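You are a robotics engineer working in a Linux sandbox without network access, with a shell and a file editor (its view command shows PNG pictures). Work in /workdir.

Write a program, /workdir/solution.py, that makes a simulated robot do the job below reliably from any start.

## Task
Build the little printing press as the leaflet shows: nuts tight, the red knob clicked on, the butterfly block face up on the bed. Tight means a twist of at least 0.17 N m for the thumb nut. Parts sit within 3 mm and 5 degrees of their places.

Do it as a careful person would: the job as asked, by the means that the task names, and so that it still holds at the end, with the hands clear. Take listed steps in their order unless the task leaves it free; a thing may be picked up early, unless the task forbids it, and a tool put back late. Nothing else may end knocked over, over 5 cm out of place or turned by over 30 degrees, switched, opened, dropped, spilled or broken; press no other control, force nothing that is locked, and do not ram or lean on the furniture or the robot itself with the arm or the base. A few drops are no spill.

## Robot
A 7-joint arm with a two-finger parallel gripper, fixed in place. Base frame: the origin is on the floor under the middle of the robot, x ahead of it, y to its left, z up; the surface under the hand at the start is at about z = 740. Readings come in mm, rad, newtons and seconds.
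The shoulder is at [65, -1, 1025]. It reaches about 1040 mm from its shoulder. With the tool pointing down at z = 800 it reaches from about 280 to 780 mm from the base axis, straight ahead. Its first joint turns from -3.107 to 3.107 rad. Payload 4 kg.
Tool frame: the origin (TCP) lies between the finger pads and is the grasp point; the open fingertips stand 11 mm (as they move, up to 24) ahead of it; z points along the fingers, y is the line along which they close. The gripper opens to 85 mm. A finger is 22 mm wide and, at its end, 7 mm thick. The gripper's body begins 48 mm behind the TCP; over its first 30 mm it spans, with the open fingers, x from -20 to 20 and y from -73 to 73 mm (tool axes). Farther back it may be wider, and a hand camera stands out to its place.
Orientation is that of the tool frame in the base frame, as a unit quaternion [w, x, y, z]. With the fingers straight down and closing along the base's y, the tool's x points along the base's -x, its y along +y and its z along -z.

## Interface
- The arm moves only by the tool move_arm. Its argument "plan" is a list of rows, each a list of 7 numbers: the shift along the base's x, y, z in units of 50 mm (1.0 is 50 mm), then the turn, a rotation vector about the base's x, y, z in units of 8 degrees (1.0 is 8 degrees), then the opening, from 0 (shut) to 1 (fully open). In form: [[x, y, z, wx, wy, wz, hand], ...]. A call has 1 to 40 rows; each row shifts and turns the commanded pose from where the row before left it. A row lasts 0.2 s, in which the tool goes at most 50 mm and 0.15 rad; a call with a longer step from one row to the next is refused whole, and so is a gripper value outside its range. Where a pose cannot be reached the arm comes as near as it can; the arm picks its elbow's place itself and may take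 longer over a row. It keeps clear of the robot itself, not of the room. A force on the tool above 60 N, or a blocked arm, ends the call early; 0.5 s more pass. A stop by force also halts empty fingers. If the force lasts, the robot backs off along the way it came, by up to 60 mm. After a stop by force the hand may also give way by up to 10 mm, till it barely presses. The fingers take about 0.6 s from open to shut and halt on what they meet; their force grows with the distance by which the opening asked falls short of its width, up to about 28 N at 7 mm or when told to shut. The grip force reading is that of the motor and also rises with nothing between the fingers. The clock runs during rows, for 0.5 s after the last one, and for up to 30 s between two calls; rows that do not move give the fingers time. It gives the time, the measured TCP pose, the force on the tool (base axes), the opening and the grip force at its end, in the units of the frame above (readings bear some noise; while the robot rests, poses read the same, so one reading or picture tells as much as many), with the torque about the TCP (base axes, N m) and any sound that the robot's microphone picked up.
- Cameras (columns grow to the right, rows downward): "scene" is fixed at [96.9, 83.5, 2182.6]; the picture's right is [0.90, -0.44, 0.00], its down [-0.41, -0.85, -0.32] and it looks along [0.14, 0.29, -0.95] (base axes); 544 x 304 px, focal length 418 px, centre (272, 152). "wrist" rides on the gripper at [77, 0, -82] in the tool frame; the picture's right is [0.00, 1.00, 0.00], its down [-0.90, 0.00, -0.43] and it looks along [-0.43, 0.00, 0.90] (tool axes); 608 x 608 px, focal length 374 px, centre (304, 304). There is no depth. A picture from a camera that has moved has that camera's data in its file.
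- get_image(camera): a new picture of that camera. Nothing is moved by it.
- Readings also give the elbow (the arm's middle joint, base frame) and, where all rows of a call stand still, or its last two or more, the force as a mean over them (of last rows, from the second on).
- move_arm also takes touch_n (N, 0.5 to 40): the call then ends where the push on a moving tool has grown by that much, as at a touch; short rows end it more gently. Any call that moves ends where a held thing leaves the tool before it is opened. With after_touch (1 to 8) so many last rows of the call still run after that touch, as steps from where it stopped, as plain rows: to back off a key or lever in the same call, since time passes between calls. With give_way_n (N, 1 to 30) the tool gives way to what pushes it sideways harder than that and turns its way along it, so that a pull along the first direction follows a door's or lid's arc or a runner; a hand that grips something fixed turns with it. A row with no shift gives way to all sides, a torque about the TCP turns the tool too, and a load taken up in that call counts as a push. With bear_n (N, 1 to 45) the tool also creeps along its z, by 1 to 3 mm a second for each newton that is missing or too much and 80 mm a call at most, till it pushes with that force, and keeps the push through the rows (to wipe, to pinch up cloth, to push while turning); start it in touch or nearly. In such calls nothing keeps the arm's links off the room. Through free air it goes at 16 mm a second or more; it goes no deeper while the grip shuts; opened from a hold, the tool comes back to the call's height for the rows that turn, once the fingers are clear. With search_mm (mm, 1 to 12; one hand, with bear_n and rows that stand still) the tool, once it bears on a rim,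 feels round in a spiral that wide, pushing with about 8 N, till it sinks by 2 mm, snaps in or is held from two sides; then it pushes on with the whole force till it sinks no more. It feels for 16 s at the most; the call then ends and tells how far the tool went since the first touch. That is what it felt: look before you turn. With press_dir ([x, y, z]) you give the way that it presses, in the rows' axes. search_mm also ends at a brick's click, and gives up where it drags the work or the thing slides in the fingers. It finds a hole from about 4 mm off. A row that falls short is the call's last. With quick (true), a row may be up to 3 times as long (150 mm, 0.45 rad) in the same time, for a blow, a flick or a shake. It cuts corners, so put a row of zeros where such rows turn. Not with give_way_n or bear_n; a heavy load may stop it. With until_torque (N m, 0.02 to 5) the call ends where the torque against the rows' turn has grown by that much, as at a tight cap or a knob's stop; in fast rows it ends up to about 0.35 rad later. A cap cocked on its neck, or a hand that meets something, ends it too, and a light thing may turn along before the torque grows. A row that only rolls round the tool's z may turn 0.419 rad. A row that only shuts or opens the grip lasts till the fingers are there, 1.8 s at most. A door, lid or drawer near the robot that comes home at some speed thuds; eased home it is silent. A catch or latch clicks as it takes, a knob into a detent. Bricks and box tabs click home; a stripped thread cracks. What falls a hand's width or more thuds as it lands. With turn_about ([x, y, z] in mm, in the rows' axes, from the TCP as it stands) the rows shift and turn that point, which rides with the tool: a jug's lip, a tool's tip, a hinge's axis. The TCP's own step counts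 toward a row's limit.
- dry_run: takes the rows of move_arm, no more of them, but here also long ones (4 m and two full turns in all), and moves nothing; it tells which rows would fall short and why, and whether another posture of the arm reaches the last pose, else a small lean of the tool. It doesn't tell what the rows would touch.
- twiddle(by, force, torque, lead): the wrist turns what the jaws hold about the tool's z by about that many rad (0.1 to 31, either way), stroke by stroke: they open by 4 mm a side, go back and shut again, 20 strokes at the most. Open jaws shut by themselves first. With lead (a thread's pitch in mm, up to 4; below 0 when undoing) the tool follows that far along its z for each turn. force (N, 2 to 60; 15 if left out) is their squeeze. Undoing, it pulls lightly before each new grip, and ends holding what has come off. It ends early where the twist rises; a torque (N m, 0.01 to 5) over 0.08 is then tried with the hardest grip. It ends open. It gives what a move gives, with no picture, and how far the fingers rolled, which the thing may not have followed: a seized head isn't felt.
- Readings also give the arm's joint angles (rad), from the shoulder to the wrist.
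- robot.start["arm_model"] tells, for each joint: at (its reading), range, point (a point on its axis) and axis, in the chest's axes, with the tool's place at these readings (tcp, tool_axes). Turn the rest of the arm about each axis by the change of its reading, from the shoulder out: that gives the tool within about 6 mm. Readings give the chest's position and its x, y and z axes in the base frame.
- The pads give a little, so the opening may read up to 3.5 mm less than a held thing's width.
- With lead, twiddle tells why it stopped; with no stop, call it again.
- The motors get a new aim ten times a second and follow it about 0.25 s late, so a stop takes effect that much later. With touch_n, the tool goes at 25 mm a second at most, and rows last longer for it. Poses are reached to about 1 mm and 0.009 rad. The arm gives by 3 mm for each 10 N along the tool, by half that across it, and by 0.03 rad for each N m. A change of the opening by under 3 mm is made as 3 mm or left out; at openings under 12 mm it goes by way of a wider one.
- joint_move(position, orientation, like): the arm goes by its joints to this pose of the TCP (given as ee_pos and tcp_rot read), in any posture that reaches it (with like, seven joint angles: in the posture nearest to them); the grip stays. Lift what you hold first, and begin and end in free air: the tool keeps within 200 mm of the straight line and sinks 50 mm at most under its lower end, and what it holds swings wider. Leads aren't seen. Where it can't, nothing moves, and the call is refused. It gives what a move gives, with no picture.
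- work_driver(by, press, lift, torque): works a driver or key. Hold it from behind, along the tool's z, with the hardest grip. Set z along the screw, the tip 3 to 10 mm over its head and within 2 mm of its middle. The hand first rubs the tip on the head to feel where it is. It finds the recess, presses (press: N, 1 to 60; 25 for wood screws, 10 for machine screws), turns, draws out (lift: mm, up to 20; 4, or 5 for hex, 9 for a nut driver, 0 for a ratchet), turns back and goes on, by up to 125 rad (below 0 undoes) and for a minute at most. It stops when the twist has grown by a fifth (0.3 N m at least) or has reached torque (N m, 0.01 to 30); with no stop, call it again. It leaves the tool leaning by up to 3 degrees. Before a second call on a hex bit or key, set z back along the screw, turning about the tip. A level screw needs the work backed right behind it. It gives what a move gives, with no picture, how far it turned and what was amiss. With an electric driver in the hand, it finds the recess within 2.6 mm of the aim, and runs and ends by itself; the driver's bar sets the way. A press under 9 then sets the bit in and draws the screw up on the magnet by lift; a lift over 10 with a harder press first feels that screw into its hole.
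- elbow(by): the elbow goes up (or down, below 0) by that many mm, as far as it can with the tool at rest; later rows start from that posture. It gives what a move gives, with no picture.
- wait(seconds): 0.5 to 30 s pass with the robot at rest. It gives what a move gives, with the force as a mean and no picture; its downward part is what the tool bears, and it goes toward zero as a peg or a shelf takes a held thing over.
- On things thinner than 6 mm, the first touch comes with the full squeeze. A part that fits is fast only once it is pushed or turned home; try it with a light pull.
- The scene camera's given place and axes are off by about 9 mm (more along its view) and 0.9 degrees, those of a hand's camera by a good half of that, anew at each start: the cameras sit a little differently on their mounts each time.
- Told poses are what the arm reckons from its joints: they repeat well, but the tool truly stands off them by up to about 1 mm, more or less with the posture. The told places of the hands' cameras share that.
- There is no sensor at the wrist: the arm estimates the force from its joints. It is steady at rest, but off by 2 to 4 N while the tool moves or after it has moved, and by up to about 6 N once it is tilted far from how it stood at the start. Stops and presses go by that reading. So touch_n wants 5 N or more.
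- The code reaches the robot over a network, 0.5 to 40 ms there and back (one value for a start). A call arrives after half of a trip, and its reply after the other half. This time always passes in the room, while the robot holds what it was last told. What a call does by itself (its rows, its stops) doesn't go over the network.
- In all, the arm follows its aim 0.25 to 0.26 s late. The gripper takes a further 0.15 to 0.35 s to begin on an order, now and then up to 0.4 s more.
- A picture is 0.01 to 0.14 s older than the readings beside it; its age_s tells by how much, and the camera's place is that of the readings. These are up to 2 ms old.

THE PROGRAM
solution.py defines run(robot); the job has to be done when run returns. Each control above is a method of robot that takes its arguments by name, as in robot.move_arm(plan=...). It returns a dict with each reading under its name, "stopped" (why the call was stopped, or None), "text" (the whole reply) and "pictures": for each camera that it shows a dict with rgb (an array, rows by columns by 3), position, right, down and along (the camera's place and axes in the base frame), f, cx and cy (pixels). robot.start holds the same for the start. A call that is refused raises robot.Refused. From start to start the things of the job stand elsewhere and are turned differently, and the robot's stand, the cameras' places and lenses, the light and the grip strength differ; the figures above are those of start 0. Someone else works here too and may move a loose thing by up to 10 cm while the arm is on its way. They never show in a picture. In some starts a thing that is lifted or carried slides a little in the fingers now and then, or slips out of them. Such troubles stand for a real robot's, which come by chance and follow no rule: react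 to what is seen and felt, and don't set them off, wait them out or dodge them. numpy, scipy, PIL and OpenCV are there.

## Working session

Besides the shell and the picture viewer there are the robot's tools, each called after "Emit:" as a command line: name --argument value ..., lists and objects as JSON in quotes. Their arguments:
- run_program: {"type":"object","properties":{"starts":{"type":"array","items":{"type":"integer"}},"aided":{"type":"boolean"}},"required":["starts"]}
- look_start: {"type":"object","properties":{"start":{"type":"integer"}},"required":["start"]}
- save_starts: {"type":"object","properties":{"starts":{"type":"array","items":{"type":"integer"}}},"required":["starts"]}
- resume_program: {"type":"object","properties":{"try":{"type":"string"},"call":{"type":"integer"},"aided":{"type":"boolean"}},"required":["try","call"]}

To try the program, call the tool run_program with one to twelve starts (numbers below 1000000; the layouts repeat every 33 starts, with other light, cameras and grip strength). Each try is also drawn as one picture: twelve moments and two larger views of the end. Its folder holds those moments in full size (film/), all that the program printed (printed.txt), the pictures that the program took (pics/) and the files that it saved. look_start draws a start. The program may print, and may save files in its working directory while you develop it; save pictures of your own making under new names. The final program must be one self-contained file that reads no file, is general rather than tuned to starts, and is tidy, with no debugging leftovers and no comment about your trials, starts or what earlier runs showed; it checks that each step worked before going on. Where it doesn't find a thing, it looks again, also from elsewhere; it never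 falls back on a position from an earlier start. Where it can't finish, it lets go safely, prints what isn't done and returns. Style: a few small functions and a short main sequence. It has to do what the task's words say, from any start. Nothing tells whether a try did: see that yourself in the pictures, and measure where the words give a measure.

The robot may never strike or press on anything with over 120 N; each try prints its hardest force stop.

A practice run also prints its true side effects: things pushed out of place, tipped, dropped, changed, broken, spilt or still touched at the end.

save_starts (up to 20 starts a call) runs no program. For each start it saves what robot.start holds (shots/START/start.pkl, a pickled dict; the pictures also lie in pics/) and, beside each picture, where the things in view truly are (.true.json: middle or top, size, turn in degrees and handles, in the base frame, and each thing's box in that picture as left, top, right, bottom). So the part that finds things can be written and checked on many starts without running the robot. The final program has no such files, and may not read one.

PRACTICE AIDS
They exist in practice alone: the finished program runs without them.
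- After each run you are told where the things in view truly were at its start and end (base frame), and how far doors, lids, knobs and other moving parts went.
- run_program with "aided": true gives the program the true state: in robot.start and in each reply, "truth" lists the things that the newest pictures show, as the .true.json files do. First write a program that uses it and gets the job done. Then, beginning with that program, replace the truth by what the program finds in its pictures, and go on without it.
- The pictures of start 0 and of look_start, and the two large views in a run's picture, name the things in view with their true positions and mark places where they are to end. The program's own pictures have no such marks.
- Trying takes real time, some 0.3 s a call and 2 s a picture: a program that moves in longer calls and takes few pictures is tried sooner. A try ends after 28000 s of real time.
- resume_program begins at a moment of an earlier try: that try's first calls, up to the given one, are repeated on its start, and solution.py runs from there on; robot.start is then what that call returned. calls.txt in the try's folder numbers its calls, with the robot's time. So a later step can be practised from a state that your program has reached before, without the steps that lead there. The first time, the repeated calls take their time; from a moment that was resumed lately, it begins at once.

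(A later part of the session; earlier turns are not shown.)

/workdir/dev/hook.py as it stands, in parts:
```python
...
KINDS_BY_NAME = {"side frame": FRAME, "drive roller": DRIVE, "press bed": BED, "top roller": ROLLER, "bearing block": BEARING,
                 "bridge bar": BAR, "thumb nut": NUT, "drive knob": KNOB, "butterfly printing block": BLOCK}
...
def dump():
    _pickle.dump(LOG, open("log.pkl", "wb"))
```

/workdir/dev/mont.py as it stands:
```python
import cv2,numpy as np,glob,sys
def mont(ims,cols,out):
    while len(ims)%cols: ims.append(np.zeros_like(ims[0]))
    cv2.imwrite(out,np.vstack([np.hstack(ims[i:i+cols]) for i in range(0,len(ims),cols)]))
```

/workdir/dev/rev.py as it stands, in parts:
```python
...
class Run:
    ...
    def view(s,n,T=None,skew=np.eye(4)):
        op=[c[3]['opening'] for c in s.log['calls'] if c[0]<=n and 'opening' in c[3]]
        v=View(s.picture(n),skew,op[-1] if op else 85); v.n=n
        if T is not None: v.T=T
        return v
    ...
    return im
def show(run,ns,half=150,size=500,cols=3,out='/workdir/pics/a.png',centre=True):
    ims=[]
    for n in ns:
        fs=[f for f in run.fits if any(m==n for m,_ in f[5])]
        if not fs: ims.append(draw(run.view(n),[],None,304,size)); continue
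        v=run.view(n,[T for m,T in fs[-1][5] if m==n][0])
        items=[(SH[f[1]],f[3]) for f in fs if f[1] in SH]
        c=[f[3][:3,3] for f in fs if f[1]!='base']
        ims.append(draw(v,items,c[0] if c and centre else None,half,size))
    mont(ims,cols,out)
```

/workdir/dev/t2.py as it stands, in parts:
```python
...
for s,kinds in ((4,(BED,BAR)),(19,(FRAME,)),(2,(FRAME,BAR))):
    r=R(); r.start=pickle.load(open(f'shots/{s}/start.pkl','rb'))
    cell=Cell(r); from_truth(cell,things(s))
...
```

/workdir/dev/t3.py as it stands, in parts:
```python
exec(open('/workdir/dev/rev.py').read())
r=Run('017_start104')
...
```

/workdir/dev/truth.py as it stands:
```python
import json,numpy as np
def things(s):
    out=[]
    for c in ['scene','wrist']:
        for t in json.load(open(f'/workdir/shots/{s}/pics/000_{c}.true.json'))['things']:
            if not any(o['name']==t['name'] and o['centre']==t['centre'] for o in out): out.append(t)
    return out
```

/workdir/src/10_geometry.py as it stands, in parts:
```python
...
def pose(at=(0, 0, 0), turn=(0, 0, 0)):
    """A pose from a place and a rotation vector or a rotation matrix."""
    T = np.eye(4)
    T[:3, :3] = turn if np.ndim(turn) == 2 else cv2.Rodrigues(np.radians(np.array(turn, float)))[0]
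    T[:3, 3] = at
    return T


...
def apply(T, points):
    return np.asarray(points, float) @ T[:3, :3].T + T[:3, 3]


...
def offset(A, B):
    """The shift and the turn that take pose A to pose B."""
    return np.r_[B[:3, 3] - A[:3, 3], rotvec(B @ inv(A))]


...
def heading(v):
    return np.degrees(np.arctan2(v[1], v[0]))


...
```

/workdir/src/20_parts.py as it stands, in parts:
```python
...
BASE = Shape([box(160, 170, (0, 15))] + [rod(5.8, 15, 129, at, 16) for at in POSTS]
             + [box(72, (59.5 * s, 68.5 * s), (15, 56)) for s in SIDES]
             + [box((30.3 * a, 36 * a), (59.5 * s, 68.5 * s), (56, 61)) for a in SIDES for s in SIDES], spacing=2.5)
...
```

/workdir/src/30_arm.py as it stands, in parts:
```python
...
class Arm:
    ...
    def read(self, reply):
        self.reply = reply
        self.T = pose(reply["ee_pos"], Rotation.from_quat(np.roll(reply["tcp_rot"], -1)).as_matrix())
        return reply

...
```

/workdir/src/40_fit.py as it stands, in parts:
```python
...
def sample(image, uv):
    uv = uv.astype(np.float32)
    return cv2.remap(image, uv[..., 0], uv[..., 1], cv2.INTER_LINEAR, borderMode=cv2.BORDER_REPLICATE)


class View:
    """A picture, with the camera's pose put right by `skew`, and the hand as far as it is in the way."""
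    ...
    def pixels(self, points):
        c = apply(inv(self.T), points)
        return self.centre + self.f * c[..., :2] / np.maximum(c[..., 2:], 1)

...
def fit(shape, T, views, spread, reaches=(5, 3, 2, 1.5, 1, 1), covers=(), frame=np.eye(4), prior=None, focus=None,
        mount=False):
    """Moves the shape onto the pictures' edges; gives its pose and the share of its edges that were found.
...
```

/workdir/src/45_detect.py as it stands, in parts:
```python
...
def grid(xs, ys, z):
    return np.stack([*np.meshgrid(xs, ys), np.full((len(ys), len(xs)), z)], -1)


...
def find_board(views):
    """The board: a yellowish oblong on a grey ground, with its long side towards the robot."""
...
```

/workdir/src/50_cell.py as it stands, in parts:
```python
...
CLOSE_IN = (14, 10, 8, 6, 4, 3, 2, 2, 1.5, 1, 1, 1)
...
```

Emit:
run_program --starts '[117,119,128,109,112,116,129,130,110,126]' --aided true

```text
start 117: the program ran to its end; ended at 52 s after 30 calls; force stops 0; side effects: none; picture: runs/018_start117/film.png
truly, at the start (base frame, mm): press base middle [390.0, 446.0, 813.0], turned -45.0 degrees; side frame middle [536.0, 557.0, 760.0], turned 57.0 degrees; bearing block middle [226.0, 638.0, 760.0], turned 94.0 degrees; bridge bar middle [135.0, 764.0, 751.0], turned -175.0 degrees; side frame middle [517.0, 373.0, 795.0], turned -156.0 degrees; bearing block middle [579.0, 258.0, 760.0], turned -84.0 degrees; bridge bar middle [648.0, 256.0, 754.0], turned -20.0 degrees; drive roller middle [454.0, 220.0, 774.0], turned -135.0 degrees; top roller middle [125.0, 549.0, 774.0], turned -135.0 degrees; press bed middle [231.0, 478.0, 753.0], turned -43.0 degrees; butterfly printing block middle [443.0, 304.0, 754.0], turned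 133.0 degrees; thumb nut middle [42.0, 564.0, 755.0], turned -82.0 degrees; thumb nut middle [209.0, 780.0, 755.0], turned 106.0 degrees; thumb nut middle [334.0, 203.0, 751.0], turned -40.0 degrees; thumb nut middle [424.0, 138.0, 755.0], turned 165.0 degrees; drive knob middle [552.0, 123.0, 781.0], turned -135.0 degrees
truly, at the end (base frame, mm): press base middle [390.0, 446.0, 813.0], turned -45.0 degrees; side frame middle [536.0, 557.0, 760.0], turned 57.0 degrees; bearing block middle [226.0, 638.0, 760.0], turned 94.0 degrees; bridge bar middle [135.0, 764.0, 751.0], turned -175.0 degrees; side frame middle [517.0, 373.0, 795.0], turned -156.0 degrees; bearing block middle [579.0, 258.0, 760.0], turned -84.0 degrees; bridge bar middle [648.0, 256.0, 754.0], turned -20.0 degrees; drive roller middle [454.0, 220.0, 774.0], turned -135.0 degrees; top roller middle [125.0, 549.0, 774.0], turned -135.0 degrees; press bed middle [231.0, 478.0, 753.0], turned -43.0 degrees; butterfly printing block middle [443.0, 304.0, 754.0], turned 133.0 degrees; thumb nut middle [42.0, 564.0, 755.0], turned -82.0 degrees; thumb nut middle [209.0, 780.0, 755.0], turned 106.0 degrees; thumb nut middle [334.0, 203.0, 751.0], turned -40.0 degrees; drive knob middle [552.0, 123.0, 781.0], turned -135.0 degrees; press board middle [368.0, 425.0, 753.0], turned -45.0 degrees
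0.81 [ 3.42  3.49 -0.89 -0.09 -0.31  0.15]

start 119: the program ran to its end; ended at 47 s after 30 calls; force stops 0; side effects: none; picture: runs/018_start119/film.png
truly, at the start (base frame, mm): press base middle [314.0, 461.0, 813.0], turned -44.0 degrees; side frame middle [245.0, 598.0, 795.0], turned -13.0 degrees; bearing block middle [0.0, 533.0, 760.0], turned 139.0 degrees; bridge bar middle [224.0, 715.0, 754.0], turned -154.0 degrees; side frame middle [468.0, 410.0, 795.0], turned -16.0 degrees; bearing block middle [276.0, 187.0, 750.0], turned -122.0 degrees; bridge bar middle [360.0, 169.0, 754.0], turned 0.0 degrees; drive roller middle [381.0, 235.0, 774.0], turned -135.0 degrees; top roller middle [48.0, 561.0, 774.0], turned -135.0 degrees; press bed middle [154.0, 491.0, 753.0], turned -42.0 degrees; butterfly printing block middle [446.0, 280.0, 754.0], turned 18.0 degrees; thumb nut middle [-16.0, 617.0, 755.0], turned -17.0 degrees; thumb nut middle [80.0, 738.0, 755.0], turned 5.0 degrees; thumb nut middle [506.0, 330.0, 755.0], turned 110.0 degrees; thumb nut middle [501.0, 244.0, 755.0], turned 70.0 degrees; drive knob middle [479.0, 140.0, 781.0], turned -135.0 degrees
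truly, at the end (base frame, mm): press base middle [314.0, 461.0, 813.0], turned -44.0 degrees; side frame middle [245.0, 598.0, 795.0], turned -13.0 degrees; bearing block middle [0.0, 533.0, 760.0], turned 139.0 degrees; bridge bar middle [224.0, 715.0, 754.0], turned -154.0 degrees; side frame middle [468.0, 410.0, 795.0], turned -16.0 degrees; bearing block middle [276.0, 187.0, 750.0], turned -122.0 degrees; bridge bar middle [360.0, 169.0, 754.0], turned 0.0 degrees; drive roller middle [381.0, 235.0, 774.0], turned -135.0 degrees; top roller middle [48.0, 561.0, 774.0], turned -135.0 degrees; press bed middle [154.0, 491.0, 753.0], turned -42.0 degrees; butterfly printing block middle [446.0, 280.0, 754.0], turned 18.0 degrees; thumb nut middle [-16.0, 617.0, 755.0], turned -17.0 degrees; thumb nut middle [80.0, 738.0, 755.0], turned 5.0 degrees; thumb nut middle [506.0, 330.0, 755.0], turned 110.0 degrees; thumb nut middle [501.0, 244.0, 755.0], turned 70.0 degrees; drive knob middle [479.0, 140.0, 781.0], turned -135.0 degrees
0.81 [ 4.52  4.24 -4.48  0.33  0.36  0.15]

start 128: the program ran to its end; ended at 48 s after 30 calls; force stops 0; side effects: none; picture: runs/018_start128/film.png
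truly, at the start (base frame, mm): press base middle [326.0, 416.0, 813.0], turned -125.0 degrees; side frame middle [175.0, 638.0, 795.0], turned -118.0 degrees; bearing block middle [425.0, 571.0, 750.0], turned 67.0 degrees; bridge bar middle [66.0, 757.0, 751.0], turned 150.0 degrees; side frame middle [642.0, 249.0, 795.0], turned 98.0 degrees; bearing block middle [443.0, 233.0, 760.0], turned -50.0 degrees; bridge bar middle [464.0, 331.0, 754.0], turned -143.0 degrees; drive roller middle [384.0, 220.0, 774.0], turned -136.0 degrees; top roller middle [54.0, 549.0, 774.0], turned -136.0 degrees; press bed middle [160.0, 478.0, 753.0], turned -43.0 degrees; butterfly printing block middle [425.0, 76.0, 754.0], turned 25.0 degrees; thumb nut middle [48.0, 651.0, 755.0], turned -115.0 degrees; thumb nut middle [556.0, 266.0, 755.0], turned -76.0 degrees; thumb nut middle [594.0, 209.0, 755.0], turned 40.0 degrees; drive knob middle [481.0, 123.0, 781.0], turned -135.0 degrees; press board middle [298.0, 425.0, 753.0], turned -45.0 degrees
truly, at the end (base frame, mm): press base middle [326.0, 416.0, 813.0], turned -125.0 degrees; side frame middle [175.0, 638.0, 795.0], turned -118.0 degrees; bearing block middle [425.0, 571.0, 750.0], turned 67.0 degrees; bridge bar middle [66.0, 757.0, 751.0], turned 150.0 degrees; side frame middle [642.0, 249.0, 795.0], turned 98.0 degrees; bearing block middle [443.0, 233.0, 760.0], turned -50.0 degrees; bridge bar middle [464.0, 331.0, 754.0], turned -143.0 degrees; drive roller middle [384.0, 220.0, 774.0], turned -136.0 degrees; top roller middle [54.0, 549.0, 774.0], turned -136.0 degrees; press bed middle [160.0, 478.0, 753.0], turned -43.0 degrees; butterfly printing block middle [425.0, 76.0, 754.0], turned 25.0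 degrees; thumb nut middle [48.0, 651.0, 755.0], turned -115.0 degrees; thumb nut middle [556.0, 266.0, 755.0], turned -76.0 degrees; thumb nut middle [594.0, 209.0, 755.0], turned 40.0 degrees; drive knob middle [481.0, 123.0, 781.0], turned -135.0 degrees; press board middle [298.0, 425.0, 753.0], turned -45.0 degrees
0.83 [ 4.57 -1.32  0.31  0.02  0.14 -0.14]

start 109: the program ran to its end; ended at 47 s after 30 calls; force stops 0; side effects: none; picture: runs/018_start109/film.png
truly, at the start (base frame, mm): press base middle [319.0, 446.0, 813.0], turned -45.0 degrees; side frame middle [356.0, 590.0, 795.0], turned -111.0 degrees; bearing block middle [98.0, 578.0, 760.0], turned 107.0 degrees; bridge bar middle [111.0, 709.0, 754.0], turned 163.0 degrees; side frame middle [472.0, 413.0, 795.0], turned 117.0 degrees; bearing block middle [609.0, 271.0, 760.0], turned -95.0 degrees; bridge bar middle [628.0, 225.0, 754.0], turned 144.0 degrees; drive roller middle [384.0, 220.0, 774.0], turned -135.0 degrees; top roller middle [54.0, 549.0, 774.0], turned -135.0 degrees; press bed middle [160.0, 478.0, 753.0], turned -43.0 degrees; butterfly printing block middle [387.0, 329.0, 754.0], turned 39.0 degrees; thumb nut middle [43.0, 745.0, 751.0], turned 47.0 degrees; thumb nut middle [197.0, 727.0, 755.0], turned 78.0 degrees; thumb nut middle [384.0, 128.0, 755.0], turned 9.0 degrees; thumb nut middle [544.0, 260.0, 755.0], turned 170.0 degrees; drive knob middle [481.0, 123.0, 781.0], turned -135.0 degrees
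truly, at the end (base frame, mm): press base middle [319.0, 446.0, 813.0], turned -45.0 degrees; side frame middle [356.0, 590.0, 795.0], turned -111.0 degrees; bearing block middle [98.0, 578.0, 760.0], turned 107.0 degrees; bridge bar middle [111.0, 709.0, 754.0], turned 163.0 degrees; side frame middle [472.0, 413.0, 795.0], turned 117.0 degrees; bearing block middle [609.0, 271.0, 760.0], turned -95.0 degrees; bridge bar middle [628.0, 225.0, 754.0], turned 144.0 degrees; drive roller middle [384.0, 220.0, 774.0], turned -135.0 degrees; top roller middle [54.0, 549.0, 774.0], turned -135.0 degrees; press bed middle [160.0, 478.0, 753.0], turned -43.0 degrees; butterfly printing block middle [387.0, 329.0, 754.0], turned 39.0 degrees; thumb nut middle [43.0, 745.0, 751.0], turned 47.0 degrees; thumb nut middle [197.0, 727.0, 755.0], turned 78.0 degrees; thumb nut middle [384.0, 128.0, 755.0], turned 9.0 degrees; thumb nut middle [544.0, 260.0, 755.0], turned 170.0 degrees; drive knob middle [481.0, 123.0, 781.0], turned -135.0 degrees
0.8 [-0.75  0.03 -9.02 -0.05  0.34  0.1 ]

start 112: the program ran to its end; ended at 32 s after 30 calls; force stops 0; side effects: none; picture: runs/018_start112/film.png
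truly, at the start (base frame, mm): press base middle [380.0, 375.0, 813.0], turned -45.0 degrees; side frame middle [274.0, 587.0, 795.0], turned 37.0 degrees; bearing block middle [162.0, 510.0, 760.0], turned -100.0 degrees; bridge bar middle [200.0, 761.0, 747.0], turned 167.0 degrees; side frame middle [594.0, 267.0, 795.0], turned 75.0 degrees; bearing block middle [674.0, 156.0, 760.0], turned 55.0 degrees; bridge bar middle [697.0, 222.0, 754.0], turned -171.0 degrees; drive roller middle [444.0, 148.0, 774.0], turned -136.0 degrees; top roller middle [115.0, 479.0, 774.0], turned -136.0 degrees; press bed middle [221.0, 407.0, 753.0], turned -43.0 degrees; butterfly printing block middle [516.0, 202.0, 754.0], turned 54.0 degrees; thumb nut middle [68.0, 605.0, 755.0], turned -170.0 degrees; thumb nut middle [66.0, 404.0, 752.0], turned 73.0 degrees; thumb nut middle [343.0, 147.0, 755.0], turned 127.0 degrees; thumb nut middle [488.0, 22.0, 755.0], turned 99.0 degrees; drive knob middle [541.0, 52.0, 781.0], turned -135.0 degrees
truly, at the end (base frame, mm): press base middle [380.0, 375.0, 813.0], turned -45.0 degrees; side frame middle [274.0, 587.0, 795.0], turned 37.0 degrees; bearing block middle [162.0, 510.0, 760.0], turned -100.0 degrees; bridge bar middle [200.0, 761.0, 747.0], turned 167.0 degrees; side frame middle [594.0, 267.0, 795.0], turned 75.0 degrees; bearing block middle [674.0, 156.0, 760.0], turned 55.0 degrees; bridge bar middle [697.0, 222.0, 754.0], turned -171.0 degrees; drive roller middle [444.0, 148.0, 774.0], turned -136.0 degrees; top roller middle [115.0, 479.0, 774.0], turned -136.0 degrees; press bed middle [221.0, 407.0, 753.0], turned -43.0 degrees; butterfly printing block middle [516.0, 202.0, 754.0], turned 54.0 degrees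; thumb nut middle [68.0, 605.0, 755.0], turned -170.0 degrees; thumb nut middle [66.0, 404.0, 752.0], turned 73.0 degrees; thumb nut middle [343.0, 147.0, 755.0], turned 127.0 degrees; thumb nut middle [488.0, 22.0, 755.0], turned 99.0 degrees; drive knob middle [541.0, 52.0, 781.0], turned -135.0 degrees
0.82 [-0.71  3.05 -1.94  0.09  0.02  0.43]

start 116: the program ran to its end; ended at 47 s after 30 calls; force stops 0; side effects: none; picture: runs/018_start116/film.png
truly, at the start (base frame, mm): press base middle [361.0, 473.0, 813.0], turned -46.0 degrees; side frame middle [275.0, 706.0, 795.0], turned 167.0 degrees; bearing block middle [36.0, 580.0, 760.0], turned 148.0 degrees; bridge bar middle [132.0, 650.0, 754.0], turned 56.0 degrees; side frame middle [514.0, 401.0, 795.0], turned 18.0 degrees; bearing block middle [618.0, 342.0, 760.0], turned -33.0 degrees; bridge bar middle [570.0, 359.0, 754.0], turned 138.0 degrees; drive roller middle [422.0, 245.0, 774.0], turned -136.0 degrees; top roller middle [98.0, 580.0, 774.0], turned -137.0 degrees; press bed middle [202.0, 507.0, 753.0], turned -44.0 degrees; butterfly printing block middle [377.0, 187.0, 754.0], turned -145.0 degrees; thumb nut middle [46.0, 684.0, 755.0], turned 174.0 degrees; thumb nut middle [40.0, 510.0, 751.0], turned 103.0 degrees; thumb nut middle [567.0, 280.0, 755.0], turned 22.0 degrees; thumb nut middle [689.0, 287.0, 755.0], turned 53.0 degrees; drive knob middle [518.0, 148.0, 781.0], turned -136.0 degrees
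truly, at the end (base frame, mm): press base middle [361.0, 473.0, 813.0], turned -46.0 degrees; side frame middle [275.0, 706.0, 795.0], turned 167.0 degrees; bearing block middle [36.0, 580.0, 760.0], turned 148.0 degrees; bridge bar middle [132.0, 650.0, 754.0], turned 56.0 degrees; side frame middle [514.0, 401.0, 795.0], turned 18.0 degrees; bearing block middle [618.0, 342.0, 760.0], turned -33.0 degrees; bridge bar middle [570.0, 359.0, 754.0], turned 138.0 degrees; drive roller middle [422.0, 245.0, 774.0], turned -136.0 degrees; top roller middle [98.0, 580.0, 774.0], turned -137.0 degrees; press bed middle [202.0, 507.0, 753.0], turned -44.0 degrees; butterfly printing block middle [377.0, 187.0, 754.0], turned -145.0 degrees; thumb nut middle [46.0, 684.0, 755.0], turned 174.0 degrees; thumb nut middle [40.0, 510.0, 751.0], turned 103.0 degrees; thumb nut middle [567.0, 280.0, 755.0], turned 22.0 degrees; thumb nut middle [689.0, 287.0, 755.0], turned 53.0 degrees; drive knob middle [518.0, 148.0, 781.0], turned -136.0 degrees
0.79 [ 5.8   6.02  1.08 -0.09  0.49 -0.44]

start 129: the program ran to its end; ended at 48 s after 30 calls; force stops 0; side effects: none; picture: runs/018_start129/film.png
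truly, at the start (base frame, mm): press base middle [426.0, 56.0, 813.0], turned -96.0 degrees; side frame middle [533.0, 252.0, 795.0], turned -171.0 degrees; bearing block middle [544.0, 367.0, 760.0], turned -105.0 degrees; bridge bar middle [614.0, 400.0, 754.0], turned -101.0 degrees; side frame middle [459.0, -160.0, 795.0], turned 99.0 degrees; bridge bar middle [523.0, -210.0, 754.0], turned 107.0 degrees; drive roller middle [372.0, -117.0, 774.0], turned 179.0 degrees; top roller middle [369.0, 349.0, 774.0], turned 179.0 degrees; press bed middle [395.0, 224.0, 753.0], turned -88.0 degrees; butterfly printing block middle [460.0, -94.0, 754.0], turned -135.0 degrees; thumb nut middle [375.0, 445.0, 755.0], turned -149.0 degrees; thumb nut middle [527.0, 487.0, 752.0], turned 120.0 degrees; drive knob middle [374.0, -254.0, 781.0], turned -180.0 degrees; press board middle [455.0, 89.0, 753.0], turned -90.0 degrees; press leaflet middle [768.0, 135.0, 873.0], turned -94.0 degrees
truly, at the end (base frame, mm): press base middle [426.0, 56.0, 813.0], turned -96.0 degrees; side frame middle [533.0, 252.0, 795.0], turned -171.0 degrees; bearing block middle [544.0, 367.0, 760.0], turned -105.0 degrees; bridge bar middle [614.0, 400.0, 754.0], turned -101.0 degrees; side frame middle [459.0, -160.0, 795.0], turned 99.0 degrees; bearing block middle [505.0, -266.0, 760.0], turned 159.0 degrees; bridge bar middle [523.0, -210.0, 754.0], turned 107.0 degrees; drive roller middle [372.0, -117.0, 774.0], turned 179.0 degrees; top roller middle [369.0, 349.0, 774.0], turned 179.0 degrees; press bed middle [395.0, 224.0, 753.0], turned -88.0 degrees; butterfly printing block middle [460.0, -94.0, 754.0], turned -135.0 degrees; thumb nut middle [375.0, 445.0, 755.0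], turned -149.0 degrees; thumb nut middle [527.0, 487.0, 752.0], turned 120.0 degrees; thumb nut middle [428.0, -227.0, 755.0], turned -112.0 degrees; drive knob middle [374.0, -254.0, 781.0], turned -180.0 degrees; press board middle [455.0, 89.0, 753.0], turned -90.0 degrees
0.83 [ -0.95   1.85 -10.75   0.48  -0.1    0.55]

start 130: the program ran to its end; ended at 47 s after 30 calls; force stops 0; side effects: none; picture: runs/018_start130/film.png
truly, at the start (base frame, mm): press base middle [496.0, 411.0, 813.0], turned -45.0 degrees; side frame middle [415.0, 655.0, 795.0], turned 37.0 degrees; bearing block middle [337.0, 728.0, 760.0], turned -179.0 degrees; bridge bar middle [284.0, 661.0, 754.0], turned 21.0 degrees; side frame middle [731.0, 305.0, 795.0], turned -142.0 degrees; bearing block middle [482.0, 175.0, 760.0], turned -78.0 degrees; bridge bar middle [620.0, 337.0, 754.0], turned 164.0 degrees; drive roller middle [561.0, 184.0, 774.0], turned -135.0 degrees; top roller middle [231.0, 514.0, 774.0], turned -135.0 degrees; press bed middle [337.0, 443.0, 753.0], turned -43.0 degrees; butterfly printing block middle [576.0, 62.0, 754.0], turned 67.0 degrees; thumb nut middle [213.0, 690.0, 752.0], turned -79.0 degrees; thumb nut middle [209.0, 474.0, 755.0], turned 109.0 degrees; thumb nut middle [675.0, 161.0, 755.0], turned -50.0 degrees; thumb nut middle [709.0, 248.0, 755.0], turned -1.0 degrees; drive knob middle [658.0, 88.0, 781.0], turned -135.0 degrees
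truly, at the end (base frame, mm): press base middle [496.0, 411.0, 813.0], turned -45.0 degrees; side frame middle [415.0, 655.0, 795.0], turned 37.0 degrees; bearing block middle [337.0, 728.0, 760.0], turned -179.0 degrees; bridge bar middle [284.0, 661.0, 754.0], turned 21.0 degrees; side frame middle [731.0, 305.0, 795.0], turned -142.0 degrees; bearing block middle [482.0, 175.0, 760.0], turned -78.0 degrees; bridge bar middle [620.0, 337.0, 754.0], turned 164.0 degrees; drive roller middle [561.0, 184.0, 774.0], turned -135.0 degrees; top roller middle [231.0, 514.0, 774.0], turned -135.0 degrees; press bed middle [337.0, 443.0, 753.0], turned -43.0 degrees; butterfly printing block middle [576.0, 62.0, 754.0], turned 67.0 degrees; thumb nut middle [213.0, 690.0, 752.0], turned -79.0 degrees; thumb nut middle [209.0, 474.0, 755.0], turned 109.0 degrees; thumb nut middle [675.0, 161.0, 755.0], turned -50.0 degrees; thumb nut middle [709.0, 248.0, 755.0], turned -1.0 degrees; drive knob middle [658.0, 88.0, 781.0], turned -135.0 degrees
0.79 [-4.93  3.87  0.19 -0.18  1.12 -0.57]

start 110: the program ran to its end; ended at 47 s after 30 calls; force stops 0; side effects: none; picture: runs/018_start110/film.png
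truly, at the start (base frame, mm): press base middle [462.0, 452.0, 813.0], turned -45.0 degrees; side frame middle [352.0, 667.0, 795.0], turned 174.0 degrees; bearing block middle [157.0, 490.0, 760.0], turned 141.0 degrees; bridge bar middle [235.0, 799.0, 747.0], turned -136.0 degrees; side frame middle [626.0, 358.0, 795.0], turned 95.0 degrees; bearing block middle [662.0, 230.0, 760.0], turned -24.0 degrees; bridge bar middle [581.0, 90.0, 754.0], turned 37.0 degrees; drive roller middle [526.0, 225.0, 774.0], turned -136.0 degrees; top roller middle [198.0, 556.0, 774.0], turned -136.0 degrees; press bed middle [303.0, 484.0, 753.0], turned -43.0 degrees; butterfly printing block middle [718.0, 340.0, 754.0], turned 84.0 degrees; thumb nut middle [141.0, 614.0, 755.0], turned -149.0 degrees; thumb nut middle [298.0, 380.0, 755.0], turned 175.0 degrees; thumb nut middle [502.0, 147.0, 755.0], turned -102.0 degrees; thumb nut middle [749.0, 219.0, 755.0], turned -110.0 degrees; drive knob middle [622.0, 128.0, 781.0], turned -136.0 degrees
truly, at the end (base frame, mm): press base middle [462.0, 452.0, 813.0], turned -45.0 degrees; side frame middle [352.0, 667.0, 795.0], turned 174.0 degrees; bearing block middle [157.0, 490.0, 760.0], turned 141.0 degrees; bridge bar middle [235.0, 799.0, 747.0], turned -136.0 degrees; side frame middle [626.0, 358.0, 795.0], turned 95.0 degrees; bearing block middle [662.0, 230.0, 760.0], turned -24.0 degrees; bridge bar middle [581.0, 90.0, 754.0], turned 37.0 degrees; drive roller middle [526.0, 225.0, 774.0], turned -136.0 degrees; top roller middle [198.0, 556.0, 774.0], turned -136.0 degrees; press bed middle [303.0, 484.0, 753.0], turned -43.0 degrees; butterfly printing block middle [718.0, 340.0, 754.0], turned 84.0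 degrees; thumb nut middle [141.0, 614.0, 755.0], turned -149.0 degrees; thumb nut middle [502.0, 147.0, 755.0], turned -102.0 degrees; thumb nut middle [749.0, 219.0, 755.0], turned -110.0 degrees; drive knob middle [622.0, 128.0, 781.0], turned -136.0 degrees; press board middle [441.0, 431.0, 753.0], turned -45.0 degrees
0.77 [ 2.77 -3.78  2.22  0.41  0.13  0.07]

start 126: the program ran to its end; ended at 49 s after 30 calls; force stops 0; side effects: none; picture: runs/018_start126/film.png
truly, at the start (base frame, mm): press base middle [542.0, 239.0, 813.0], turned -46.0 degrees; side frame middle [474.0, 393.0, 795.0], turned -6.0 degrees; bearing block middle [345.0, 430.0, 760.0], turned -102.0 degrees; bridge bar middle [335.0, 611.0, 747.0], turned 143.0 degrees; side frame middle [849.0, 48.0, 795.0], turned -71.0 degrees; bearing block middle [692.0, 145.0, 760.0], turned 113.0 degrees; bridge bar middle [628.0, -138.0, 752.0], turned -117.0 degrees; drive roller middle [604.0, 11.0, 774.0], turned -136.0 degrees; top roller middle [279.0, 345.0, 774.0], turned -136.0 degrees; press bed middle [383.0, 273.0, 753.0], turned -44.0 degrees; butterfly printing block middle [778.0, -53.0, 754.0], turned -32.0 degrees; thumb nut middle [215.0, 435.0, 755.0], turned -149.0 degrees; thumb nut middle [441.0, 504.0, 755.0], turned -90.0 degrees; thumb nut middle [628.0, 143.0, 755.0], turned -97.0 degrees; thumb nut middle [671.0, 42.0, 755.0], turned 73.0 degrees; drive knob middle [700.0, -86.0, 781.0], turned -136.0 degrees
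truly, at the end (base frame, mm): press base middle [542.0, 239.0, 813.0], turned -46.0 degrees; side frame middle [474.0, 393.0, 795.0], turned -6.0 degrees; bearing block middle [345.0, 430.0, 760.0], turned -102.0 degrees; bridge bar middle [335.0, 611.0, 747.0], turned 143.0 degrees; side frame middle [849.0, 48.0, 795.0], turned -71.0 degrees; bearing block middle [692.0, 145.0, 760.0], turned 113.0 degrees; bridge bar middle [628.0, -138.0, 752.0], turned -117.0 degrees; drive roller middle [604.0, 11.0, 774.0], turned -136.0 degrees; top roller middle [279.0, 345.0, 774.0], turned -136.0 degrees; press bed middle [383.0, 273.0, 753.0], turned -44.0 degrees; butterfly printing block middle [778.0, -53.0, 754.0], turned -32.0 degrees; thumb nut middle [215.0, 435.0, 755.0], turned -149.0 degrees; thumb nut middle [441.0, 504.0, 755.0], turned -90.0 degrees; thumb nut middle [628.0, 143.0, 755.0], turned -97.0 degrees; thumb nut middle [671.0, 42.0, 755.0], turned 73.0 degrees; drive knob middle [700.0, -86.0, 781.0], turned -136.0 degrees
0.76 [-3.89  1.36 -6.8  -0.13  0.33 -0.11]
```

```bash
cd /workdir && cat > dev/data.py <<'EOF'
exec(open('/workdir/dev/rev.py').read())
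from truth import things
def all_truth(r):
    out=[]
    for n,ts in r.log['truth']:
        for t in ts or []:
            if not any(o['name']==t['name'] and norm(np.subtract(o['centre'],t['centre']))<4 for o in out): out.append(t)
    return out
def board_of(th):
    g=lambda n:[np.array(t['centre']) for t in th if t['name']==n]
    a,b=g('drive roller'),g('top roller')
    return pose((*((a[0]+b[0])[:2]/2),749),Z*heading(a[0]-b[0]))@pose((27,84,0))
SURVEYS=sorted(d.split('/')[-1] for d in glob.glob('/workdir/runs/01[78]_*'))
EOF
cat > dev/t5.py <<'EOF'
exec(open('/workdir/dev/data.py').read())
for s in range(33):
    th=things(s); B=board_of(th)
    print(s,[(t['name'][:8],*apply(inv(B),t['centre'])[:2].round().astype(int).tolist()) for t in th if t['name'] in KINDS_BY_NAME and apply(inv(B),t['centre'])[1]>160],end=' ')
print()
# leaflet from the scene pictures
ims=[]
for s in range(33):
    st=pickle.load(open(f'shots/{s}/start.pkl','rb')); v=View(st['pictures']['scene']); B=find_board([v,View(st['pictures']['wrist'],opening=85)])
    im=sample(v.rgb[:,:,::-1],v.pixels(apply(B,grid(np.arange(-480,480,3.),np.arange(360,100,-2.),-9))))
    for y,c in ((200,(0,0,255)),(240,(0,255,0)),(165,(255,0,0))): im[int((360-y)/2),::3]=c
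    cv2.putText(im,str(s),(4,16),0,.5,(0,0,255),2); ims.append(im)
mont(ims,5,'pics/a.png')
EOF
OMP_NUM_THREADS=1 python dev/t5.py
```

```text
0 [('bridge b', -284, 179)] 1 [] 2 [] 3 [] 4 [('thumb nu', -189, 179)] 5 [('bearing ', -152, 195)] 6 [] 7 [('bearing ', -376, 178), ('thumb nu', -308, 173)] 8 [('bridge b', -239, 184)] 9 [] 10 [] 11 [] 12 [('side fra', -86, 165)] 13 [('bridge b', -400, 175)] 14 [] 15 [] 16 [('bridge b', -372, 199)] 17 [] 18 [('side fra', 25, 212)] 19 [] 20 [] 21 [] 22 [] 23 [] 24 [] 25 [] 26 [('bearing ', -25, 185), ('thumb nu', -376, 164)] 27 [] 28 [('bridge b', -334, 178)] 29 [('bearing ', -13, 194)] 30 [('bridge b', -310, 162)] 31 [] 32 [('side fra', -226, 161)] 
```

View /workdir/pics/a.png

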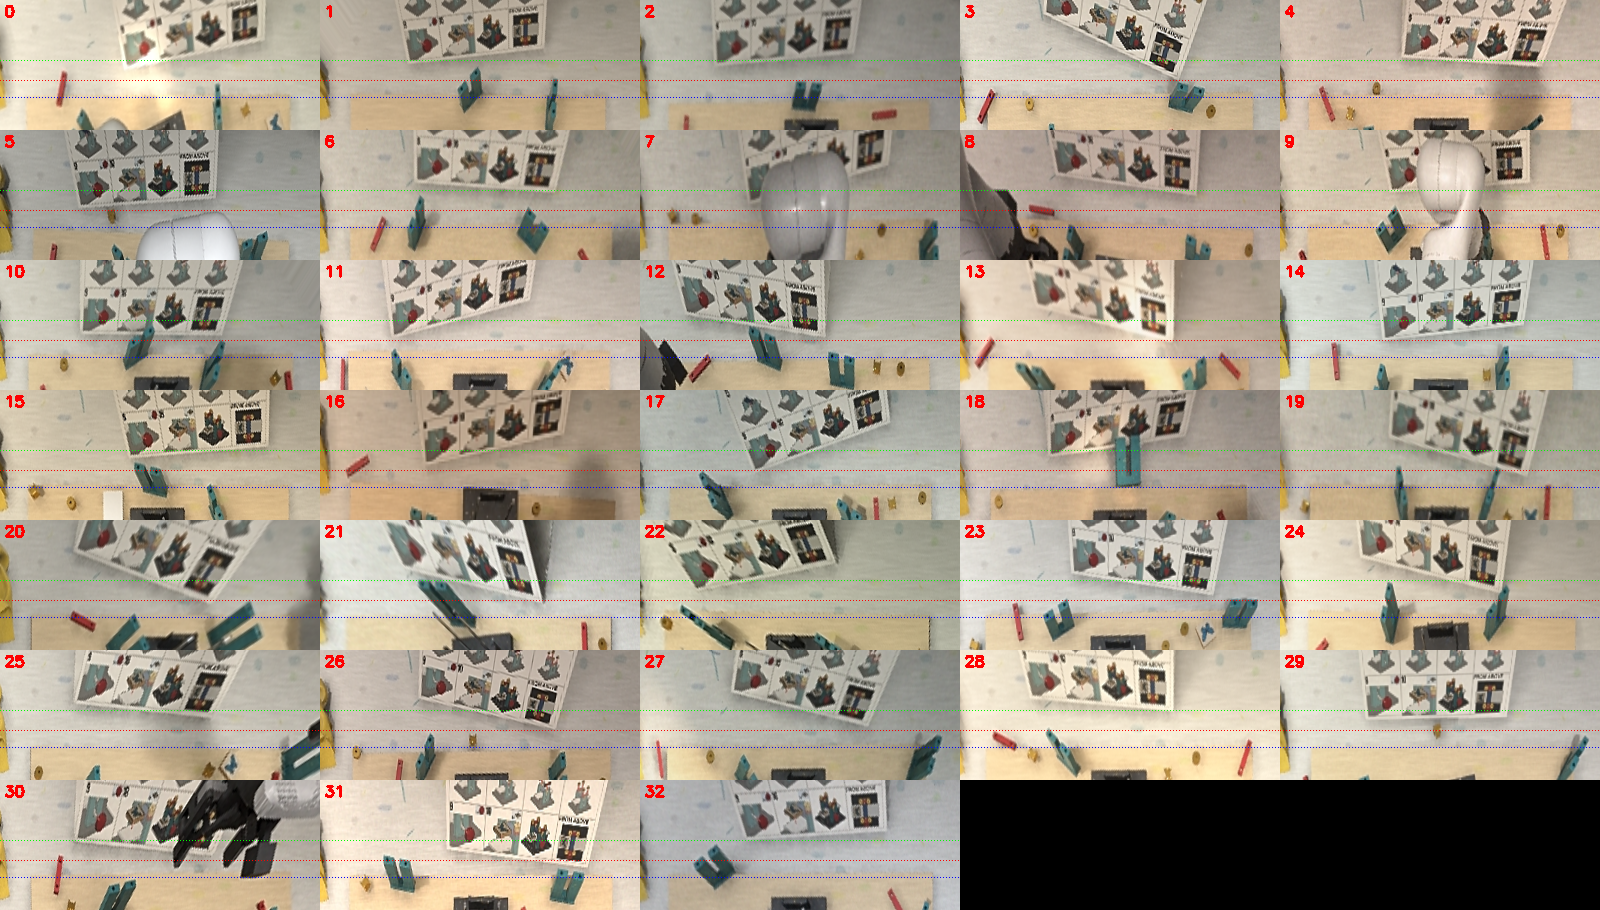

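```bash
cd /workdir
cat >> dev/data.py <<'EOF'
def calibrated(r):
    import os
    f=r.dir+'/cal.pkl'
    if not os.path.exists(f):
        t=next(t for t in all_truth(r) if t['name']=='press base')
        V=[r.view(n) for n in r.ns[8:15]]
        T,q=fit(BASE,pose((*t['centre'][:2],749),Z*t['yaw']),V,(20,20,.1,.1,.1,10),CLOSE_IN,mount=True)
        pickle.dump((T,inv(V[0].told)@V[0].T),open(f,'wb'))
    T,E=pickle.load(open(f,'rb'))
    return T,E,[r.view(n,skew=E) for n in r.ns[:15]]
EOF
cat > dev/t5.py <<'EOF'
exec(open('/workdir/dev/data.py').read())
rows=[]
for name in SURVEYS:
    r=Run(name); T,E,V=calibrated(r); th=all_truth(r); B=board_of(th)
    row=[]
    for kn,cnt in (('thumb nut',4),('bearing block',2),('bridge bar',1),('butterfly printing block',1),('drive roller',1)):
        for t in ([t for t in th if t['name']==kn]*2)[:cnt]:
            c=np.array(t['centre'])
            vs=sorted([v for v in V[:8] if sample(v.free,v.pixels(c[None,None]))[0,0]],key=lambda v:norm(v.T[:3,3]-c))
            for v in (vs*3)[:3] if cnt>1 else (vs*3)[:2]:
                row.append(cv2.resize(cv2.getRectSubPix(np.ascontiguousarray(v.rgb[:,:,::-1]),(48,48) if cnt>1 else (80,80),tuple(map(float,v.pixels(c)))),(64,64),interpolation=cv2.INTER_CUBIC))
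    rows.append(np.hstack(row))
cv2.imwrite('pics/a.png',np.vstack(rows))
EOF
OMP_NUM_THREADS=1 python dev/t5.py
```

```text
Traceback (most recent call last):
  File "/workdir/dev/t5.py", line 13, in <module>
    cv2.imwrite('pics/a.png',np.vstack(rows))
                             ~~~~~~~~~^^^^^^
ValueError: all the input array dimensions except for the concatenation axis must match exactly, but along dimension 1, the array at index 0 has size 1536 and the array at index 8 has size 1024
```

View /workdir/pics/a.png

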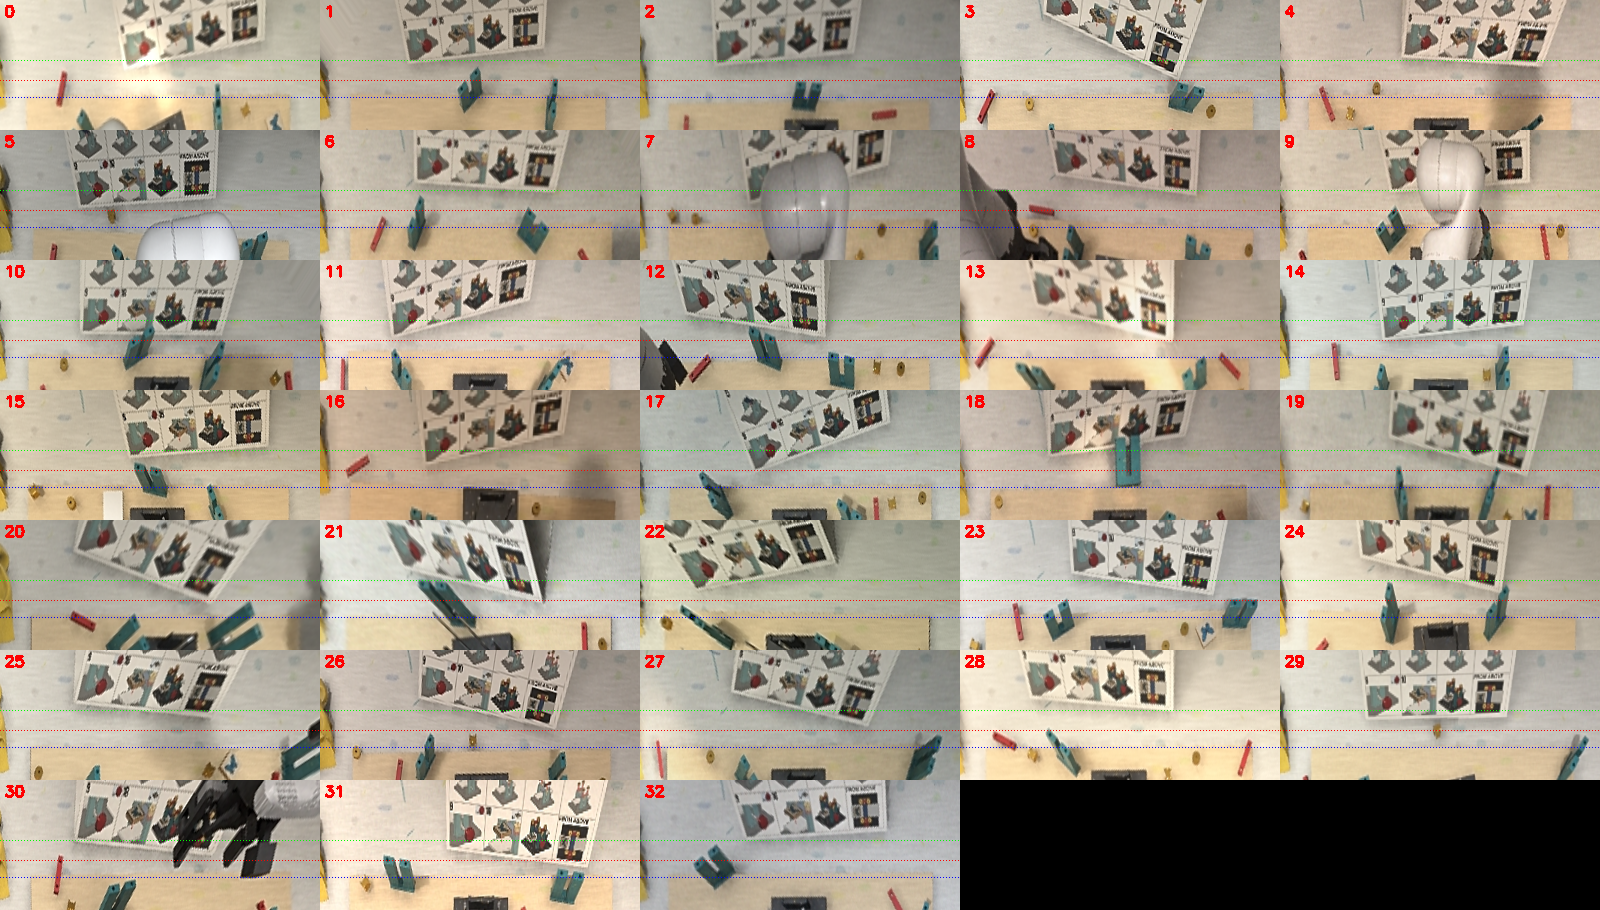

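```bash
cd /workdir && cat > dev/t3.py <<'EOF'
exec(open('/workdir/dev/data.py').read())
for name in SURVEYS:
    r=Run(name); B=board_of(all_truth(r)); print(name[4:],offset(B,r.log['states'][0]['board'])[[0,1,5]].round(),end=' | ')
r=Run('018_start112')
sc=cv2.imread(r.dir+'/pics/000_scene.png'); w=cv2.imread(r.dir+'/pics/000_wrist.png')
cv2.imwrite('pics/a.png',np.hstack([sc,cv2.resize(w,(304,304))]))
EOF
OMP_NUM_THREADS=1 python dev/t3.py | cut -c1-900
```

```text
start100 [ -0. -11.  -0.] | start104 [ 1. -9. -2.] | start105 [ 3. -0.  0.] | start106 [-17.   6.   1.] | start107 [-8. -8. -0.] | start111 [ 2.  9. -0.] | start109 [-11.  -8.  -0.] | start110 [15.  1.  0.] | start112 [-1.  7.  0.] | start116 [-6. -8. -1.] | start117 [17. 14.  0.] | start119 [-10.  -4.  -1.] | start126 [ -4. -16.   1.] | start128 [ 7. -1. -2.] | start129 [ 8. -2. -0.] | start130 [-1.  1. -2.] | 
```

View /workdir/pics/a.png

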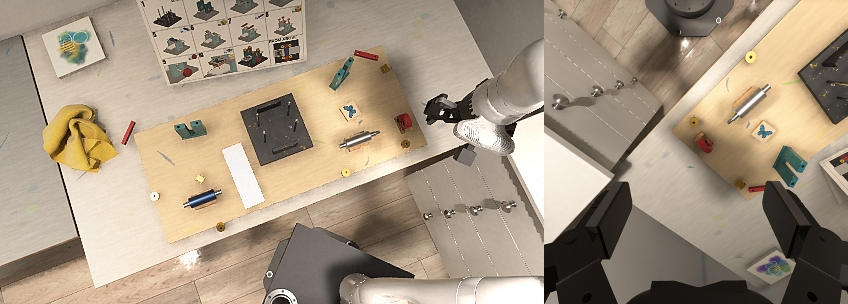

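```bash
cd /workdir && cat > dev/t3.py <<'EOF'
exec(open('/workdir/dev/data.py').read())
r=Run('018_start112')
for c in r.log['calls'][:20]:
    if c[1]=='move_arm': print(c[0],len(c[2]['plan']),c[3]['ee_pos'],c[3]['time_s'],c[3]['joint angles'],c[3]['stopped'])
print(r.calls[1][3]['text'])
st=pickle.load(open('shots/13/start.pkl','rb'))
print(json.load(open(r.dir+'/pics/000_wrist.json')))
EOF
OMP_NUM_THREADS=1 python dev/t3.py | cut -c1-300
```

```text
1 29 [341.0, 329.7, 1049.5] 5.8 [3.058, -0.569, 1.674, 1.614, 0.62, 1.389, 0.831] None
3 15 [312.5, 336.4, 1035.2] 7.1 [3.063, -0.548, 1.648, 1.705, 0.618, 1.312, 0.51] None
5 21 [347.3, 212.7, 983.2] 11.9 [2.52, -0.202, 1.758, 2.047, 0.276, 0.897, -0.257] None
7 10 [484.7, 80.5, 983.5] 14.4 [2.492, -0.375, 2.094, 1.834, 0.424, 0.976, -0.367] None
9 8 [619.9, 212.0, 982.7] 16.5 [3.012, -0.756, 2.22, 1.246, 0.654, 1.248, -0.394] None
11 9 [512.8, 323.4, 983.2] 18.6 [3.063, -0.92, 1.686, 1.433, 1.03, 1.426, -0.705] None
13 9 [511.6, 324.5, 983.7] 19.6 [3.056, -0.972, 1.602, 1.435, 1.091, 1.48, -0.737] None
15 18 [512.0, 325.8, 983.4] 20.5 [3.061, -0.995, 1.574, 1.431, 1.117, 1.504, -0.749] None
17 23 [510.2, 326.6, 985.0] 21.4 [3.063, -0.981, 1.587, 1.435, 1.108, 1.497, -0.817] None
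19 15 [468.9, 340.1, 969.8] 23.2 [3.061, -0.962, 1.644, 1.468, 0.948, 1.417, -1.278] None
time_s: 5.8
ee_pos: [341.0, 329.7, 1049.5]
tcp_rot: [0.011, 0.426, 0.903, 0.049]
contact_force: [-0.9, 0.6, -1.4]
moment: [-0.03, -0.19, 0.03]
opening: 85.2
grasp_force: 0.0
joint angles: [3.058, -0.569, 1.674, 1.614, 0.62, 1.389, 0.831]
elbow: [281.0, -6.0, 1383.0]
out of reach, approached as far as the arm can: row 16 (row 16: joint 1 at its end (1 is at the shoulder); short by 22.0 mm and 0.052 rad)
joints allow a turn about the tool's z of: [3.84, -2.269]
chest position: [-0.1, 0.1, 1024.9]
chest axes: [[1.0, 0.0, 0.0], [0.0, 1.0, 0.0], [0.0, 0.0, 1.0]]
{'position': [351.4, 27.1, 1211.1], 'right': [0.0022, 1.0, 0.0005], 'down': [0.9025, -0.0022, 0.4308], 'along': [0.4308, -0.0004, -0.9025], 'f': 373.7, 'cx': 304.0, 'cy': 304.0, 'age_s': 0.039}
```

```bash
cd /workdir && cat > dev/t3.py <<'EOF'
exec(open('/workdir/dev/data.py').read())
for s in list(range(35))+[66]:
    st=pickle.load(open(f'shots/{s}/start.pkl','rb')); print(s,np.round(st['joint angles'],1),np.round(st['ee_pos']),end=' | ' if s%2==0 else '\n')
print()
for j in st['arm_model']['joints']: print(j)
print({k:v for k,v in st['arm_model'].items() if k!='joints'})
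for name in SURVEYS:
    r=Run(name); q=np.array([c[3]['joint angles'] for c in r.log['calls'] if c[1]=='move_arm']); print(name[9:],np.abs(q).max(0).round(1),sum('out of reach' in c[3]['text'] for c in r.log['calls']),q[-1].round(1))
EOF
OMP_NUM_THREADS=1 python dev/t3.py | cut -c1-300; grep -n "joint_move" -r runs/*/solution.py dev/*.py | head -5
```

```text
0 [ 1.3  0.1 -0.   1.5  0.   1.5  1.8] [ 135.  351. 1107.] | 1 [ 0.7  0.2 -0.   1.2  0.   1.7  2.4] [ 368.  275. 1153.]
2 [1.6 0.1 0.  1.3 0.  1.7 1.5] [  39.  375. 1160.] | 3 [ 0.9  0.1 -0.   1.6  0.   1.5  2.2] [ 259.  273. 1115.]
4 [-0.3  0.4 -1.   1.5  0.3  1.4  2.5] [ 436.  145. 1073.] | 5 [ 0.9  0.1 -0.   1.5  0.   1.6  2.2] [ 255.  277. 1154.]
6 [-0.4  0.3 -1.   1.3  0.3  1.6  2.6] [ 447.  107. 1127.] | 7 [ 0.9  0.2 -0.   1.5  0.   1.5  2.2] [ 291.  308. 1093.]
8 [-0.1  0.3 -0.8  1.4  0.2  1.5  2.5] [ 430.  163. 1106.] | 9 [ 0.3  0.3 -0.4  1.2  0.1  1.6  2.5] [ 439.  238. 1113.]
10 [ 0.4  0.  -0.2  1.6  0.   1.6  2.5] [ 328.  183. 1131.] | 11 [ 1.7  0.2  0.   1.4 -0.   1.6  1.5] [  28.  375. 1153.]
12 [ 1.3  0.3  0.   1.4 -0.   1.4  1.9] [ 187.  420. 1077.] | 13 [ 1.6  0.2 -0.   1.6  0.   1.4  1.5] [  46.  373. 1084.]
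14 [ 2.  -0.4  1.3  1.5  0.4  1.7  2.4] [ 371.   64. 1150.] | 15 [1.4 0.1 0.  1.6 0.  1.4 1.7] [ 111.  359. 1088.]
16 [-0.5  0.3  0.4  1.4 -0.1  1.5 -2.2] [ 339. -311. 1110.] | 17 [ 1.3  0.1  0.   1.4 -0.   1.6  1.8] [ 150.  345. 1156.]
18 [-0.4  0.3 -1.   1.3  0.2  1.7  2.6] [ 425.  103. 1156.] | 19 [-0.6  0.4 -1.1  1.5  0.3  1.5  2.7] [ 456.   57. 1083.]
20 [-0.1  0.5 -0.8  1.2  0.4  1.6  2.6] [ 524.  146. 1087.] | 21 [0.8 0.3 0.  1.4 0.  1.5 2.4] [ 364.  288. 1106.]
22 [ 1.2  0.3 -0.   1.4  0.   1.5  1.9] [ 203.  413. 1086.] | 23 [ 1.7  0.2 -0.1  1.3  0.   1.6  1.4] [ -10.  376. 1149.]
24 [-0.8  0.5 -1.5  1.4  0.5  1.7  2.5] [ 445.   22. 1114.] | 25 [-0.7  0.4 -1.2  1.4  0.4  1.6  2.7] [ 459.   28. 1120.]
26 [ 1.4  0.1 -0.   1.5  0.   1.6  1.8] [ 127.  354. 1132.] | 27 [ 0.8  0.6  1.6  1.5 -0.6  1.6 -2.3] [ 455.  -63. 1087.]
28 [ 1.8  0.2  0.   1.3 -0.   1.7  1.4] [   1.  376. 1158.] | 29 [ 1.3  0.3 -0.8  1.4  0.2  1.6  1. ] [ -80.  368. 1132.]
30 [ 0.2  0.3 -0.5  1.4  0.1  1.5  2.5] [ 407.  224. 1086.] | 31 [ 2.1 -0.5  1.4  1.5  0.5  1.7  2.5] [ 417.   33. 1128.]
32 [ 1.5  0.1 -0.   1.5  0.   1.5  1.6] [  66.  370. 1114.] | 33 [ 0.8  0.  -0.   1.6  0.   1.5  2.3] [ 283.  248. 1119.]
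34 [ 2.  -0.4  1.3  1.5  0.4  1.8  2.5] [ 373.   43. 1160.] | 66 [ 0.2  0.3 -0.4  1.4  0.1  1.5  2.5] [ 414.  201. 1105.] | 
runs/010_start4/solution.py:132:            a.read(robot.joint_move(position=[float(v) for v in c+z*90],orientation=[float(q[3]),*map(float,q[:3])])); breakTraceback (most recent call last):
  File "/workdir/dev/t3.py", line 5, in <module>
    for j in st['arm_model']['joints']: print(j)
             ~~~~~~~~~~~~~~~^^^^^^^^^^
KeyError: 'joints'
```

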